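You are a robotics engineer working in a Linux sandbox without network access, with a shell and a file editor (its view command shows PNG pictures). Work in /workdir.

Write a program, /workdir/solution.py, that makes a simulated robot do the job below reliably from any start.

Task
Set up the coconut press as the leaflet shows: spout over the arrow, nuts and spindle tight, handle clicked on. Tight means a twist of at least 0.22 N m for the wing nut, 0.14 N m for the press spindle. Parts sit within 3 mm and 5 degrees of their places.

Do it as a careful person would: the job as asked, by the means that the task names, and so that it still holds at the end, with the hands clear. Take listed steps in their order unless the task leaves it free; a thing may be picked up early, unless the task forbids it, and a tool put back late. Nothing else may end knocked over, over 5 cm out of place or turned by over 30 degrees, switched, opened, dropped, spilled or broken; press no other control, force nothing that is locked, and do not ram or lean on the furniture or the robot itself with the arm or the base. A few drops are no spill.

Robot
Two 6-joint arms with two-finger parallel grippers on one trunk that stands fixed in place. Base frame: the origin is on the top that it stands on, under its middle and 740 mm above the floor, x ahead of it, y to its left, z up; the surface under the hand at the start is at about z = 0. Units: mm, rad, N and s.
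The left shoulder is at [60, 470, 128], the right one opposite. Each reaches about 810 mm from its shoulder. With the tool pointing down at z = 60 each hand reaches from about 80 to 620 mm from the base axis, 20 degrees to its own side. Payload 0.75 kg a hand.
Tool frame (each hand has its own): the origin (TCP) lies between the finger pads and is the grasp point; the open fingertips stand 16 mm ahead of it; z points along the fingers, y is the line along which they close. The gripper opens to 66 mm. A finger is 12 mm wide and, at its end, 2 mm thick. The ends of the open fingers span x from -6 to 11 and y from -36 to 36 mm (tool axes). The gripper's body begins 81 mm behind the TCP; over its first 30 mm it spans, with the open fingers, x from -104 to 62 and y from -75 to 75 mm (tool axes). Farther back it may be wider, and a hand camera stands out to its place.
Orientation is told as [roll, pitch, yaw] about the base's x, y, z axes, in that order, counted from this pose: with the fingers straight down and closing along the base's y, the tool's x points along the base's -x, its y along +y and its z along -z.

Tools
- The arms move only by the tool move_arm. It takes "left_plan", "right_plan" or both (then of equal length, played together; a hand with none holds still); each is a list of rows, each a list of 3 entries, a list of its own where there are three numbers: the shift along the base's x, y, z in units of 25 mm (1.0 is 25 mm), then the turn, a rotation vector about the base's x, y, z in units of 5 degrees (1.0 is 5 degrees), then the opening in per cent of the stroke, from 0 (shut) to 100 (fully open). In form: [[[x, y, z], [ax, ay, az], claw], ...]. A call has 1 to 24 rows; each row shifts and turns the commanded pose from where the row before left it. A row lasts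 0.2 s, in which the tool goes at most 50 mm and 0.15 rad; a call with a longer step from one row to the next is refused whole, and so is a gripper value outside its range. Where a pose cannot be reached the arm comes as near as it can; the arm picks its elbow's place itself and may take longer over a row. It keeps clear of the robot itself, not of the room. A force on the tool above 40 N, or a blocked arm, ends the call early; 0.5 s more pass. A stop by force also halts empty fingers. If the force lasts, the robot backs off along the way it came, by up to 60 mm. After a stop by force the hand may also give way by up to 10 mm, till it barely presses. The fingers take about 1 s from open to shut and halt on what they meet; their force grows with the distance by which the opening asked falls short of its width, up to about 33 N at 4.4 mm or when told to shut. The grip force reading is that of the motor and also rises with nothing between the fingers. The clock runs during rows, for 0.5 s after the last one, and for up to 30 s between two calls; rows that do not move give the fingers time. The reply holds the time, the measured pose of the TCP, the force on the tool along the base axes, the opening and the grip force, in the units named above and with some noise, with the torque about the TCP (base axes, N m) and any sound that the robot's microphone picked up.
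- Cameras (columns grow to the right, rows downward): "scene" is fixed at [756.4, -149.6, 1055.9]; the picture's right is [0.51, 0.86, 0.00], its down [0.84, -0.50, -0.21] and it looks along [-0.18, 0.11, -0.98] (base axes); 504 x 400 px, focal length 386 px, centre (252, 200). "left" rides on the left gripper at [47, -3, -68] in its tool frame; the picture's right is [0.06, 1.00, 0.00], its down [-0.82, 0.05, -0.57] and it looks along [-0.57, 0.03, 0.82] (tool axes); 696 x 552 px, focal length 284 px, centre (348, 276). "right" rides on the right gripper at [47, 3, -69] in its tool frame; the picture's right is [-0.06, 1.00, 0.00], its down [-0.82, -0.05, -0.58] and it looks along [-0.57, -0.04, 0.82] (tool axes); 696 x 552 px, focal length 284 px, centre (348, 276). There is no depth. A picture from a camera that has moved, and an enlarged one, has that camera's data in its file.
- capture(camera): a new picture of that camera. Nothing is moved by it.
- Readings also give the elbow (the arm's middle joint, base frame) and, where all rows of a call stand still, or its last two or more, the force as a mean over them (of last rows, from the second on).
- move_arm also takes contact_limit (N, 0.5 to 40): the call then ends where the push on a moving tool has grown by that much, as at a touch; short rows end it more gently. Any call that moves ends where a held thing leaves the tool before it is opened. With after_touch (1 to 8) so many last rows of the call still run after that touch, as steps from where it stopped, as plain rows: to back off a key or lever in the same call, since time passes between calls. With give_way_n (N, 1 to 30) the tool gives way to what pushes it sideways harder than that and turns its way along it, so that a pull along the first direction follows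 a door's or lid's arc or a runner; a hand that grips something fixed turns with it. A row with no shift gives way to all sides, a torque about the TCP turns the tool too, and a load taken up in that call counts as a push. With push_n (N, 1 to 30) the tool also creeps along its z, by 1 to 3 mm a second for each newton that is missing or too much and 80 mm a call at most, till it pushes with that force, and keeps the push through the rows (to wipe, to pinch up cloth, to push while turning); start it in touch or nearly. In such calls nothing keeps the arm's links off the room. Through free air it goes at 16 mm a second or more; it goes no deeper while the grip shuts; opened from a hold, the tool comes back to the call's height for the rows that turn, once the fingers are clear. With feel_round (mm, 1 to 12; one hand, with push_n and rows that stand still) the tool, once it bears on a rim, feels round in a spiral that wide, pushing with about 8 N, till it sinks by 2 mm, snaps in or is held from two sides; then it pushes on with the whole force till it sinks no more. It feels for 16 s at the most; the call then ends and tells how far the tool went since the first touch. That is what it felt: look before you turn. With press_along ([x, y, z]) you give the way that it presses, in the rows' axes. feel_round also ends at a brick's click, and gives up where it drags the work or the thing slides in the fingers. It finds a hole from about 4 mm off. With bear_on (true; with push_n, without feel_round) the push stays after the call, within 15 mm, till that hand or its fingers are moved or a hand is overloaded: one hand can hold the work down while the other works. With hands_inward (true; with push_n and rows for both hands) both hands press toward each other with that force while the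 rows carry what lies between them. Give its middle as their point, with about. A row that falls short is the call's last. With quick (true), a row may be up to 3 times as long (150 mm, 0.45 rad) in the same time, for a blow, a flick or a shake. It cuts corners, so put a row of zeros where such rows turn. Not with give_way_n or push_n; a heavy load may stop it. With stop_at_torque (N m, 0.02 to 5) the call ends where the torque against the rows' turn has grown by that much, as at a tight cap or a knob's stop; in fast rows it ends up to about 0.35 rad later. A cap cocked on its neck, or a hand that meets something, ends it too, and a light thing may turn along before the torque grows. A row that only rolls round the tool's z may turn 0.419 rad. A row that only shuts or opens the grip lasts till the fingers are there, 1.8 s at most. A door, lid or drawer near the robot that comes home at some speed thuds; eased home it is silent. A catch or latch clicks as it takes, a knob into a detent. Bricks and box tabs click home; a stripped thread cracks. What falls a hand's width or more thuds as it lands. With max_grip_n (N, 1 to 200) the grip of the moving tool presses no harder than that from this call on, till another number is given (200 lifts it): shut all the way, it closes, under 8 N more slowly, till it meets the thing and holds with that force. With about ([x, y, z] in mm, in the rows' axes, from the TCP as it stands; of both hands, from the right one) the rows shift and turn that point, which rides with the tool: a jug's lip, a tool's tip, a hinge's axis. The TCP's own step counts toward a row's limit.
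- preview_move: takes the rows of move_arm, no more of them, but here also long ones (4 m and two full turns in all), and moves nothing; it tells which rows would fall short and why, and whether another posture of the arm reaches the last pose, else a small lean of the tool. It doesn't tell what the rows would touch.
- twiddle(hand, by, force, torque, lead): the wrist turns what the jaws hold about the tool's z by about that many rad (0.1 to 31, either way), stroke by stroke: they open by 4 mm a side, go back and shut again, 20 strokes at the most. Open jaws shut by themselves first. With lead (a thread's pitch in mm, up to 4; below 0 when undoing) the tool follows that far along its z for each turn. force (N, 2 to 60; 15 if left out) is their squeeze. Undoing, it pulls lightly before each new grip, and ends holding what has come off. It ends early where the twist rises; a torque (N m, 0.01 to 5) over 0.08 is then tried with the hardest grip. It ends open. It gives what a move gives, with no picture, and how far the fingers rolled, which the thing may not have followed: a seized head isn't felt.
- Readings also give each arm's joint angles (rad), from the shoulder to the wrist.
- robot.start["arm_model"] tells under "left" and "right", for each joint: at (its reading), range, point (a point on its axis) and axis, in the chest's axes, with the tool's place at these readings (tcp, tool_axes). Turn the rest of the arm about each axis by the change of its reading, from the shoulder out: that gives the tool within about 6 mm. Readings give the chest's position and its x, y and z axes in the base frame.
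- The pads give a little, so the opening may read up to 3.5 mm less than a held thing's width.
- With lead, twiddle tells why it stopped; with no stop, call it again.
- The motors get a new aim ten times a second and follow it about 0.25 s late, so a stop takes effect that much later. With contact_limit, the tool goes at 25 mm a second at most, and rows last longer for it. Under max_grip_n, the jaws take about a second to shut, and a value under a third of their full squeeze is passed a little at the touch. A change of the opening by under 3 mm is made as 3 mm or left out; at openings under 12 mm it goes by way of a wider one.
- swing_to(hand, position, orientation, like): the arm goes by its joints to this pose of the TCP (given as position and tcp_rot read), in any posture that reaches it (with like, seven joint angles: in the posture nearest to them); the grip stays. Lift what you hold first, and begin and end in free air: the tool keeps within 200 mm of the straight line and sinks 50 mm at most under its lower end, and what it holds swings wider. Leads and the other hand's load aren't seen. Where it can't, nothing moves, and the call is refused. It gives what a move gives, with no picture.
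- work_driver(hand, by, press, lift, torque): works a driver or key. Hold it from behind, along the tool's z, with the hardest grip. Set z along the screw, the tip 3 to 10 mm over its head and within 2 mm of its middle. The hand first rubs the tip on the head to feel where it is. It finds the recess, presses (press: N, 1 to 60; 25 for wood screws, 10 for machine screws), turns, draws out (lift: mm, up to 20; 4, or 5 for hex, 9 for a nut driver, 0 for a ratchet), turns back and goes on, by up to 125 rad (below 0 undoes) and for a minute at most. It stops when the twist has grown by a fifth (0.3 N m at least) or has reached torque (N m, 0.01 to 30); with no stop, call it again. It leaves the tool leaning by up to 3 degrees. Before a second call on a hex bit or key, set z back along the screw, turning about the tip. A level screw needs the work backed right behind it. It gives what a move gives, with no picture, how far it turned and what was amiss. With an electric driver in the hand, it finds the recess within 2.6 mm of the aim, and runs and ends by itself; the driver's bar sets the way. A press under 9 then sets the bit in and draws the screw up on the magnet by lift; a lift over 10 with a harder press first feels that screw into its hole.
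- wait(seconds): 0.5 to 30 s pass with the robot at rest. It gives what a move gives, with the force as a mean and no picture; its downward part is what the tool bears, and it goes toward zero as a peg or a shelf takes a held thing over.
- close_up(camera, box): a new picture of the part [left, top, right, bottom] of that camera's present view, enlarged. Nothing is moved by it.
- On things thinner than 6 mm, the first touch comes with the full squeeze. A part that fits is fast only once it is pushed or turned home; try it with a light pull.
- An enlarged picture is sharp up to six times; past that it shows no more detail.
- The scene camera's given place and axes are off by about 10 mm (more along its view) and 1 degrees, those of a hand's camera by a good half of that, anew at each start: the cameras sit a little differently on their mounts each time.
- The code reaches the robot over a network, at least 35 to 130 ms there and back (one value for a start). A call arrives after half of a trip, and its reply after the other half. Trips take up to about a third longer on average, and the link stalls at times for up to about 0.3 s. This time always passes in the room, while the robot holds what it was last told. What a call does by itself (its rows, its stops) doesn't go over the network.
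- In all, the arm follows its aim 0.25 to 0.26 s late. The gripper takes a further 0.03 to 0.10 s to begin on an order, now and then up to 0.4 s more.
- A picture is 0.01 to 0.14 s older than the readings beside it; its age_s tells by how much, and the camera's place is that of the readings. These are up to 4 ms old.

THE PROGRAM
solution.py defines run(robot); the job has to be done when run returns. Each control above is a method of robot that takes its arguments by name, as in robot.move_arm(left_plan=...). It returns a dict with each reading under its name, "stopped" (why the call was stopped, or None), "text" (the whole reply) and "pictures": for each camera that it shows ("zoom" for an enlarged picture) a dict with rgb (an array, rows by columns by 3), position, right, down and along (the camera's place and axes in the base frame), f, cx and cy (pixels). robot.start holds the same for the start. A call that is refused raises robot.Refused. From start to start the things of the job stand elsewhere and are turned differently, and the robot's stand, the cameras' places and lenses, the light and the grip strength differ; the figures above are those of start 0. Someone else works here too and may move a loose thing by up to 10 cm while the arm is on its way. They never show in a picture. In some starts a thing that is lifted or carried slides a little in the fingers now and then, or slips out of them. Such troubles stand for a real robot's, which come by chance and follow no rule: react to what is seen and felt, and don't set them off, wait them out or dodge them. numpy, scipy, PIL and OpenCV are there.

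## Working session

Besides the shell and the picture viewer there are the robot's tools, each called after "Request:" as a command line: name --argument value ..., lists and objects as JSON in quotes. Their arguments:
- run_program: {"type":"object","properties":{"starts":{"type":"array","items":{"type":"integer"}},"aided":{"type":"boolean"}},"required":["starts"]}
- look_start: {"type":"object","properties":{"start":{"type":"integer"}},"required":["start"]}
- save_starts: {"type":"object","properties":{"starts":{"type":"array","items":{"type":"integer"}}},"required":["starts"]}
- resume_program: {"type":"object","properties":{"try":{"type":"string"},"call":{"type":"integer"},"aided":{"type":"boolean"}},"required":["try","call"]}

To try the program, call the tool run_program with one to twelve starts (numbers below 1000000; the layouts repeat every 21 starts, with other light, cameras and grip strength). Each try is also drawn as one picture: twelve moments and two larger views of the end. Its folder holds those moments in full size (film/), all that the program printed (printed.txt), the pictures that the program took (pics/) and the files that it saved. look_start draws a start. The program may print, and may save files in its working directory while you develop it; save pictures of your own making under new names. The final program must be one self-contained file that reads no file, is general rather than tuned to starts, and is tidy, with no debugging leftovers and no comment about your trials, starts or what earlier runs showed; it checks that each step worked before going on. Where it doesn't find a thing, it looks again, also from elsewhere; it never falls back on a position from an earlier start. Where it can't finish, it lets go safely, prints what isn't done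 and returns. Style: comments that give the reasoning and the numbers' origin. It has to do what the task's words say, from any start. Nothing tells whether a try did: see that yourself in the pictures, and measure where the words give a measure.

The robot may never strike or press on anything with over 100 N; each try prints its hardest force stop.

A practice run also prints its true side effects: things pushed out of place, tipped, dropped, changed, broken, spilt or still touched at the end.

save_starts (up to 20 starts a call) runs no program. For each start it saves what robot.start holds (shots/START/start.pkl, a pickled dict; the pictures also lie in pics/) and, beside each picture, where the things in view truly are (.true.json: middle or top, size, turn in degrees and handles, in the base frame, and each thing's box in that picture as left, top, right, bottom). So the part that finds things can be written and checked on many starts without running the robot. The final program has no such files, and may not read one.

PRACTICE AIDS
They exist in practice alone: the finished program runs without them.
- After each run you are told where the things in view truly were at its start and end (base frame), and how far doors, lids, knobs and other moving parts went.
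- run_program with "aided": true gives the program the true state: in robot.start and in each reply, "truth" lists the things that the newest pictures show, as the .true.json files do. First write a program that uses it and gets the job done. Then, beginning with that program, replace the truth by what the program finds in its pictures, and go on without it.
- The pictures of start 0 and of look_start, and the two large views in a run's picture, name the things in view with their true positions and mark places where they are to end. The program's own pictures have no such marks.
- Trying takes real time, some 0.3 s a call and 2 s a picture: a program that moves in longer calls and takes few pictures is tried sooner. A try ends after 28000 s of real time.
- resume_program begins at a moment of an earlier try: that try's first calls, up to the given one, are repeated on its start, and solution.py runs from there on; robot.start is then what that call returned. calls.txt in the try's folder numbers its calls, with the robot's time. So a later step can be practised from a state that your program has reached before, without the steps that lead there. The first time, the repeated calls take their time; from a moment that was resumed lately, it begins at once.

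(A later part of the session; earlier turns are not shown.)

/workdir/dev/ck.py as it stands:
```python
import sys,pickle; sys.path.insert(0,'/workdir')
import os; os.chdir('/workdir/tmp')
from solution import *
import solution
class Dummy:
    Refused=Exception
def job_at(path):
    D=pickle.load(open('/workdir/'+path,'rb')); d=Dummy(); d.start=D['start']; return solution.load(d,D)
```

```bash
cd /workdir && ls && wc -l src/* && cat dev/r18.py && cat build.sh mk.sh
```

```text
__pycache__
build.sh
dev
mk.sh
mont.py
pics
runs
shots
solution.py
src
start0
summ.sh
tab.py
tmp
   105 src/a_geometry.py
   306 src/b_shapes.py
   162 src/c_vision.py
   154 src/d_filter.py
   232 src/e_arm.py
   170 src/f_bench.py
   211 src/g_plan.py
   419 src/h_job.py
   365 src/i_press.py
  2124 total
def truth_of(j,t):
    j.robot.capture(camera='scene')
    return [(x['centre'],x['yaw'],x['tilt']) for x in j.robot.truth if x['name']==NAMES[t.name]]
def topple(j,t,rng,area,z,tilts,leans=(.6,1.1)):
    H=HOLDS[t.name]; arm=j.nearest(t.pose()[:3,3])
    b=Room(j,arm,alone=True).best([(0,lifted(t.pose()@S@G,0,20),S@G) for c,G,_ in H.grasps if leans[0]<abs(G[2,0])<leans[1] and abs(G[2,1])<.01 for S in twins(t.period)],H.opening)
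    j.take(t,arm,b[1]); R=Room(j,arm)
    for k in range(20000):
        T=shift(z=z)@j.resting(t,rng.uniform(*area[:2]),rng.uniform(*area[2:]),rng.uniform(0,6.3),rng.uniform(*tilts)*DEG,rng.uniform(-.3,.3)+np.pi*rng.integers(2) if t.period==np.pi else rng.uniform(0,6.3))[0]
        q=arm.angles(arm.carrying(T))
        if arm.slack(q)>.2 and R.clearance(q,loaded=True)>12: break
    else: raise Trouble('no pose')
    j.travel(arm,shift(z=20)@arm.carrying(T)); arm.settle(T,t); j.let_go(arm); j.park(arm); print('TOPPLED',truth_of(j,t))
def script(j):
    for a in j.arms: a.anchor()
    rng=np.random.default_rng(SEED)
    for n in range(6):
        t=j.nuts[n%2]
        try:
            if tilt_of(t.pose())<.7: topple(j,t,rng,(500,600,230,400),14,(75,105))
            j.find(t); dump(j,f'top{n}')
            for k in range(4):
                if tilt_of(t.pose())>.7: print('   roll',np.arcsin(t.pose()[2,0])/DEG); j.tip_up(t); print('TIPPED',truth_of(j,t))
        except Trouble as e:
            print('Mishap',e); j.recover()
SEED=1
#!/bin/bash
# build.sh [extra files]: src/*.py (+ dev hooks) -> solution.py
cd /workdir; cat src/[a-z]_*.py "$@" > solution.py; python -m py_compile solution.py && wc -l solution.py
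#!/bin/bash
# mk.sh script.py [checkpoint.pkl]: development build
cd /workdir; rm -f tmp/ck.py; touch tmp/ck.py
if [ -n "$2" ]; then python - "$2" <<'P' 
import sys,base64,zlib,pickle
b=open(sys.argv[1],'rb').read(); open('/workdir/tmp/ck.py','w').write('CK=%r\n'%base64.b64encode(zlib.compress(b)).decode()); print('resume at call',pickle.loads(b)['n'])
P
fi
./build.sh dev/hook.py tmp/ck.py "$1"
```

```bash
cd /workdir && cat src/h_job.py
```

```text
# ---------------------------------------------------------------- moving and finding

# Areas as (x0, x1, y0, y1): where the things are laid out for the job, and the whole table.
RIGHT, MIDDLE, LEFT = (310, 730, -510, -80), (230, 720, -200, 220), (370, 730, 90, 500)
TABLE = (180, 740, -600, 600)


def corners(area):
    return np.array([(x, y, z) for x in area[:2] for y in area[2:] for z in (0, 60)], float)


def tiles(area, side):
    """The area in equal parts of at most that side."""
    xs, ys = (np.linspace(a, b, 1 + int(np.ceil((b - a) / side))) for a, b in (area[:2], area[2:]))
    return [(*x, *y) for x in zip(xs, xs[1:]) for y in zip(ys, ys[1:])]


class Looker(Bench):
    """Takes the cameras to where they see."""

    def other(self, arm):
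        return self.right if arm is self.left else self.left

    def nearest(self, point):
        return min(self.arms, key=lambda arm: norm(point - arm.links.shoulder))

    def travel(self, arm, goal):
        for leg in Room(self, arm).route(goal):
            if np.abs(leg[-1] - arm.links.q).max() > .01:
                arm.follow(leg, 25. if arm.held else 40.)

    def parking(self, arm):
        """In front of the shoulder, where the arm hides little from the scene camera."""
        return shift(300, 500 * np.sign(arm.links.shoulder[1]), 260) @ pointing(0)

    def park(self, *arms):
        for arm in arms:
            if norm((arm.pose() - self.parking(arm))[:3, 3]) > 40:
                self.travel(arm, self.parking(arm))

    def look(self, arm, thing, *marks, at=None, margin=12., least=.35, moved=None):
        """One picture by the hand's camera, enlarged on the thing. True if the thing was seen."""
        picture = self.shoot(arm.camera, thing.skin() if at is None else at, margin)
        seen = self.observe(arm.camera, picture, thing, least, moved)
        for mark in marks:
            self.observe(arm.camera, picture, mark, least=.5)
        return seen

    def viewpoints(self, arm, point, distance, leans=(20, 40)):
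        """Poses of the tool, within reach, from which its camera sees the point just past the fingertips."""
        leans = [spin(2, a * DEG) @ spin(1, -b * DEG) @ spin(2, -a * DEG) for a in range(0, 360, 30) for b in leans]
        turns = [R @ pointing(roll * DEG) for R in [np.eye(4), *leans] for roll in range(0, 360, 45)]
        poses = [shift(*point - apply(R @ arm.camera.place, distance * unit((0, -.35, 1)))) @ R for R in turns]
        return [T for T in poses if arm.slack(arm.angles(T)) > .15]

    def go_to_any(self, arm, poses, room=25):
        """Takes the arm to the first of the poses that has room and a free way. False if there is none."""
        around = Room(self, arm)
        for T in itertools.islice((T for T in poses if around.clearance(arm.angles(T)) > room), 6):
            try:
                around.route(T)
            except Trouble:
                continue
            self.travel(arm, T)
            return True
        return False

    def watch(self, arm, thing, marks):
        """Takes the arm to where its camera tells best how the thing stands against the marks."""
        def doubt(T):
            saved = self.known.covariance.copy(), arm.links.q
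            arm.links.q = arm.angles(T)
            arm.tool.loosen(STRAY, keep=0.)
            thing.loosen(spread(2., 2., 3., 3.))
            for body in (thing, *marks):
                matcher, seen = self.matcher(arm.camera, arm.camera.wide, body), inv(arm.camera.pose()) @ body.pose()
                points, _, normal = matcher.visible(seen, 4)
                J = matcher.rates(seen, points, normal)
                self.accept(arm.camera, body, seen, J.T @ J / 4)
            total = np.trace(self.known.doubt(thing, marks[0])[3:, 3:])
            self.known.covariance, arm.links.q = saved
            return total

        room = Room(self, arm)
        poses = self.viewpoints(arm, thing.pose()[:3, 3], 220, (20, 40, 60))
        return self.go_to_any(arm, sorted((T for T in poses if room.clearance(arm.angles(T)) > 25), key=doubt))

    def overview(self, points, distance=300., margin=0.):
        """A picture of these points from above by the nearer hand: (camera, picture), or None."""
        arm = self.nearest(points.mean(0))
        self.park(self.other(arm))
        poses = self.viewpoints(arm, points.mean(0), distance)
        if not self.go_to_any(arm, sorted(poses, key=lambda T: -(T @ arm.camera.place)[2, 3])):
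            return None
        arm.grip(OPEN)  # shut fingers hide a third of the view
        return arm.camera, self.shoot(arm.camera, points, margin)

    def spot(self, thing, camera, picture, area):
        """Whether the thing is in the area. A shadow or a corner may mimic it, but hardly from a second side."""
        if self.search(thing, [(camera, picture, area)], least=.42, fallen=True):
            view = self.overview(thing.skin(), 200 + thing.shape.radius, 25)
            thing.found = not view or self.observe(*view, thing, .5, spread(5., 10., 3., 3.))
            if view and thing.found:
                self.observe_turn(*view, thing)
        return thing.found

    def find(self, thing):
        """Looks for a thing round its last place, then all over the table; from afar, then with the hands."""
        last = thing.pose()
        side = np.clip(8 * thing.shape.radius, 150, 400)  # so that it is at least 60 pixels wide
        areas = [tuple(np.add.outer(last[:2, 3], (-side / 2, side / 2)).flat)]
        areas += sorted(tiles(TABLE, side), key=lambda area: norm(corners(area).mean(0) - last[:3, 3]))
        for some in (areas[:len(areas) // 4 + 1], areas[len(areas) // 4 + 1:]):
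            for area in some:
                self.park(*self.arms)
                if self.spot(thing, self.scene, self.shoot(self.scene, corners(area)), area):
                    return
            for area in some:
                view = self.overview(corners(area))
                if view and self.spot(thing, *view, area):
                    return
        thing.parent, thing.place = None, last
        raise Trouble(f'the {thing.name} was not found')

    def survey(self):
        """Finds the things with the scene camera, first where they are laid out for the job."""
        for arm in self.arms:
            arm.anchor()
            arm.follow([arm.angles(self.parking(arm))], 45.)
        shots = {area: self.shoot(self.scene, corners(area)) for area in (RIGHT, MIDDLE, LEFT)}
        for thing, shot, area in ((self.base, MIDDLE, (430, 640, -100, 180)), (self.rack, LEFT, (480, 620, 200, 410)),
                                  (self.board, RIGHT, (480, 620, -400, -190)),
                                  (self.leaflet, MIDDLE, (220, 360, -80, 130))):
            if not self.search(thing, [(self.scene, shots[shot], area)], (np.pi / 2, .4)):
                self.find(thing)
        right, middle, left = ([(self.scene, picture, area)] for area, picture in shots.items())
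        x, y = self.rack.pose()[:2, 3]
        closer = [(self.scene, self.shoot(self.scene, corners(area)), area)
                  for area in tiles((x - 140, x + 140, y - 140, y + 140), 150)]
        for slab, things, views in ((self.board, (self.pan, self.basket, self.plate), right),
                                    (self.board, (self.bundle,), right + middle),
                                    (self.rack, (self.beam, self.handle), left),
                                    (self.rack, (self.spindle, *self.nuts), closer)):
            for thing in things:
                if not self.search(thing, views):
                    thing.place = slab.pose()  # where a wider search will begin

    def calibrate(self, arm):
        """Looks at the base three times, each time from where the tool's true pose is least certain."""
        def doubt(T):
            here, arm.links.q = arm.links.q, arm.angles(T)
            total = np.trace(self.known.doubt(arm.tool, self.base)[3:, 3:])
            arm.links.q = here
            return total

        if not self.base.found:
            self.find(self.base)
        tried, seen = [], 0
        while seen < 3:
            poses = sorted(self.viewpoints(arm, apply(self.base.pose(), (0, 0, 50)), 280), key=doubt, reverse=True)
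            # Before the first look the hand may be 25 mm from where it is read.
            poses = (T for T in poses if all(norm((T - U)[:3, 3]) > 40 for U in tried))
            if len(tried) > seen + 2 or not self.go_to_any(arm, poses, room=34):
                self.base.found = False
                raise Trouble(f'the {arm.side} camera does not show the base')
            tried.append(arm.pose())
            picture = self.shoot(arm.camera)
            seen += self.observe_fingers(arm, picture) and self.observe(arm.camera, picture, self.base, least=.5)
        self.park(arm)

    def arrow_turn(self):
        """0 or a half turn: on which of the base's long sides the brass arrow shows on the green paint."""
        patch = [(x, y, BASE_TOP) for x in range(-2, 3) for y in range(-65, -59)]
        for by_hand in (False, True):
            view = self.overview(self.base.skin()) if by_hand else (
                self.scene, self.shoot(self.scene, self.base.skin(), 15))
            if view and self.observe(*view, self.base):
                camera, picture = view
                seen = inv(camera.pose()) @ self.base.pose()
                spots = [picture.project(apply(seen @ spin(2, turn), patch)) for turn in (0, np.pi)]
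                red = [cv2.remap(picture.log, *uv.T[:, None].astype(np.float32), cv2.INTER_LINEAR)[0].mean(0)
                       @ (1, -1, 0) for uv in spots]
                if abs(red[0] - red[1]) > .3:
                    return np.pi * np.argmax(red)
        raise Trouble('the arrow on the base was not found')


# ---------------------------------------------------------------- handling

def in_fingers(thing, twist_deg, pivot_deg, slide, across):
    """A covariance for a held thing, which pivots and slides between the pads more easily than it leaves their plane."""
    A = adjoint(inv(thing.place))
    return A @ np.diag(np.square([twist_deg * DEG, pivot_deg * DEG, twist_deg * DEG, slide, across, slide])) @ A.T


class Handler(Looker):
    """Picks things up and puts them down."""

    def see_held(self, arm, eye, *marks, at=None):
        """Has the camera of the arm eye see how the held thing sits; it may have slid in the fingers."""
        thing = arm.held
        thing.loosen(in_fingers(thing, .8, 1.2, .7, .4))
        return self.look(eye, thing, *marks, at=at, margin=20 if eye is arm else 40,
                         moved=in_fingers(thing, 5., 9., 6., 1.5))

    def check_held(self, arm, *marks, at=None):
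        if arm.gap < HOLDS[arm.held.name].width - 5 or not self.see_held(arm, arm, *marks, at=at):
            raise Trouble(f'the {arm.held.name} is not in the hand as it was')

    def take(self, thing, arm, grasp, touch=False):
        """Grips the thing, lifts it and sees how it sits in the hand."""
        hold = HOLDS[thing.name]
        self.park(self.other(arm))
        arm.grip(hold.opening, max_grip_n=200)
        self.travel(arm, arm.raised(thing.pose() @ grasp @ shift(z=-55), 0))
        thing.loosen(in_axes(thing.pose(), spread(4. if tilt_of(thing.pose()) > DEG else .5, 6., 3., 1.)))
        # Someone may move it while the hand comes, so it gets a second look from close by.
        for back in (-25, 0):
            if not self.look(arm, thing, least=.42, moved=in_axes(thing.pose(), spread(2., 10., 8., 1.))):
                thing.found = False
                raise Trouble(f'the {thing.name} is not where it was')
            T = thing.pose() @ grasp @ shift(z=back)
            arm.line(T)
            arm.settle(T, within=(2., 2., 1.2, 1.5))
        if touch:
            arm.press(2, 10, along=arm.pose()[:3, 2])
        arm.grip(0, max_grip_n=hold.force)
        if abs(arm.gap - hold.width) > 5:
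            thing.found = False
            raise Trouble(f'the fingers missed the {thing.name}')
        thing.hand_to(arm.tool)
        thing.loosen(in_fingers(thing, 3., 3., 1.2, 1.2))
        arm.held = thing
        arm.line(shift(z=lift_of(thing, thing.pose())) @ arm.pose(), 8., free=False)
        self.check_held(arm)

    def way_in(self, arm, seat):
        """The turn about its axis with which the held thing best goes into the seat, or None."""
        choices = [(0., lifted(arm.carrying(seat.pose() @ S), seat.release, seat.rise), S) for S in twins(seat.period)]
        best = Room(self, arm).best(choices, arm.gap)

    def lower(self, arm, seat):
        """Carries the held thing over its seat and lets it down into it."""
        thing, turn, watcher = arm.held, self.way_in(arm, seat), None
        if turn is None:
            raise Trouble(f'the {thing.name} cannot be brought to its place in this grip')

        def over(z):
            return seat.pose() @ turn @ shift(z=z)

        def height():
            return seat.miss(thing)[3]

        def look():
            both = np.vstack([thing.skin(), apply(over(0), thing.shape.skin)])
            self.check_held(arm, *seat.marks, at=both)
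            if watcher:
                self.see_held(arm, watcher, *seat.marks, at=both)

        def home():
            look()
            return height() < seat.release + (.8 if seat.thread else 2)

        def slide():
            """Each step mends the drift of the last. Where it meets a rim, the soft arm presses with a few N."""
            sag = arm.sag.copy()
            for z in [*(z for z in seat.mouth - np.array([-1, 2, 10, 20]) if z > seat.release + 1), seat.release - 1]:
                arm.settle(over(z), thing, seat.within, tries=4)
                if height() > z + 3:
                    break
            arm.sag = sag  # what a touch seems to tell of it is wrong
            arm.relax()
            if home():
                return True
            if seat.marks and seat.miss(thing)[2] < 1.5:
                arm.press(3, 4)
                return home()
            return False

        def feel():
            """The spiral makes a thing creep in the fingers; only the beam, with its two studs, gets several."""
            for _ in range(4 if thing is self.beam else 1):
                before = height()
                arm.press(6 if thing is self.beam else 4, 6, feel_round=2 if thing in self.nuts else 3)
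                if home():
                    return True
                if height() > before - 1:
                    break
            return False

        def drop():
            """The fingers don't fit in beside it, so it is centred where their tips clear the rim by 4 mm."""
            tips = apply(inv(thing.pose()) @ arm.pose(), finger_shape(arm.gap).skin)[:, 2].min()
            goal = seat.mouth + 4 - tips
            arm.line(arm.carrying(over(goal + 4)), 5.)
            for _ in range(4):
                look()
                if arm.settle(over(goal), thing, seat.within, tries=0):
                    break
                arm.settle(over(goal), thing, seat.within)
            return seat.miss(thing)[2] < 2 and height() > goal - 2.5

        self.travel(arm, arm.carrying(over(seat.rise)))
        look()
        arm.line(arm.carrying(over(seat.mouth + 10)), 10.)
        for attempt in range(6):
            # The beam hides the studs from the camera of the hand that holds it.
            if seat.marks and attempt == (0 if thing is self.beam else 2):
                watcher = self.other(arm) if self.watch(self.other(arm), thing, seat.marks) else None
            arm.settle(over(seat.mouth + 6), thing, (1., seat.within[1], 1.5, 2.))
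            look()
            arm.settle(over(seat.mouth + 3), thing, seat.within)
            way = 'feel' if seat.way == 'slide' and attempt in (2, 4) else seat.way
            if {'slide': slide, 'feel': feel, 'drop': drop}[way]():
                break
        else:
            raise Trouble(f'the {thing.name} does not go into its place')
        # Pan, basket and plate each have a millimetre of play, which would add up, and the handle 6 degrees.
        for _ in range(3):
            _, yaw, offset, _ = seat.miss(thing)
            if seat.marks and seat.way == 'slide' and (abs(yaw) > 2 or offset > 1.2):
                arm.settle(over(seat.release + 1), thing, (2., 1., .6, 1.), tries=3)
                look()

    def let_go(self, arm, seat=None):
        thing = arm.held
        arm.grip(HOLDS[thing.name].opening, max_grip_n=200)
        arm.held = None
        if seat and seat.way == 'drop':
            thing.put(seat.parent, seat.place, spread(.2, 1., 3., .5))
        else:
            thing.hand_to(seat and seat.parent)
            thing.loosen(spread(2., 2., 1., 1.5))
        self.back_off(arm)

    def back_off(self, arm):
        arm.line(arm.raised(arm.pose() @ shift(z=-45), 0))

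    def recover(self):
        """After a mishap: puts down what a hand still holds and takes both hands away."""
        for arm in sorted(self.arms, key=lambda arm: arm.held is not None):
            thing = arm.held
            arm.anchor()
            if thing:
                arm.line(arm.raised(arm.pose(), arm.pose()[2, 3] + 30), 8., free=False)
                thing.loosen(spread(10., 10., 5., 5.))
                if arm.gap > .3 and self.see_held(arm, arm):
                    self.set_down(arm)
                else:
                    thing.hand_to(None)
                    thing.found, arm.held = False, None
            elif norm((arm.pose() - self.parking(arm))[:3, 3]) > 40:
                arm.grip(arm.gap + 12, max_grip_n=200)
                self.back_off(arm)
            self.park(arm)

    def set_down(self, arm):
        """Puts the held thing on a free place; failing that, straight down on whatever is under it."""
        thing = arm.held
        places = itertools.islice(free_places(self, thing, arm.pose()[:2, 3]), 40)
        for place in itertools.islice((place for place in places if self.way_in(arm, place) is not None), 2):
            try:
                self.lower(arm, place)
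            except Trouble as trouble:
                print(f'Mishap: {trouble}.')
                continue
            return self.let_go(arm, place)
        for _ in range(4):  # a call goes down by 80 mm at the most
            before = arm.pose()[2, 3]
            arm.press(2, 24)
            if arm.pose()[2, 3] > before - 5:
                break
        self.let_go(arm)
        thing.found = False

    def tip_up(self, nut):
        """Puts a fallen nut down nearer to upright; from 45 degrees on it drops onto its foot.

        The hand leans by 55 degrees for that. Any more, and its camera would meet the table.
        """
        arm = self.nearest(nut.pose()[:3, 3])
        takes = [(cost, lifted(nut.pose() @ S @ G, 0, 20), S @ G)
                 for cost, G, _ in FALLEN_NUT.grasps for S in twins(nut.period)]
        take = Room(self, arm, alone=True).best(takes, FALLEN_NUT.opening)
        if not take:
            raise Trouble('the fallen wing nut is out of reach')
        self.take(nut, arm, take[1], touch=True)
        poses = [(number / 5, place.pose() @ shift(z=26) @ pointing(yaw * DEG, 55 * DEG))
                 for number, place in zip(range(8), free_places(self, nut, nut.pose()[:2, 3]))
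                 for yaw in range(0, 360, 20)]
        put = Room(self, arm).best([(cost, lifted(T, 0, 25), T) for cost, T in poses], FALLEN_NUT.opening)
        if not put:
            raise Trouble('there is no room to set the wing nut up')
        self.travel(arm, shift(z=25) @ put[1])
        arm.settle(shift(z=10) @ put[1], within=(1.5, 5., 5., 3.))
        arm.press(2, 12)
        self.let_go(arm)
        self.find(nut)

    def bring(self, thing):
        """Brings the thing into its seat, if need be by way of a new grip. Gives the arm that did it."""
        for _ in range(4):
            if thing in self.nuts and tilt_of(thing.pose()) > 45 * DEG:
                self.tip_up(thing)
        for _ in range(3):
            plan = plan_transfer(self, thing, thing.pose(), thing.seat)
            place, (arm, grasp, number) = (thing.seat, plan) if plan else plan_stopover(self, thing)
            thing.grasps_tried.append((arm.side, number))
            self.take(thing, arm, grasp)
            self.lower(arm, place)
            self.let_go(arm, place)
            thing.grasps_tried.pop()
            if place is thing.seat:
                return arm
            self.look(arm, thing, margin=25)
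        raise Trouble(f'no grip brings the {thing.name} to its place')
```

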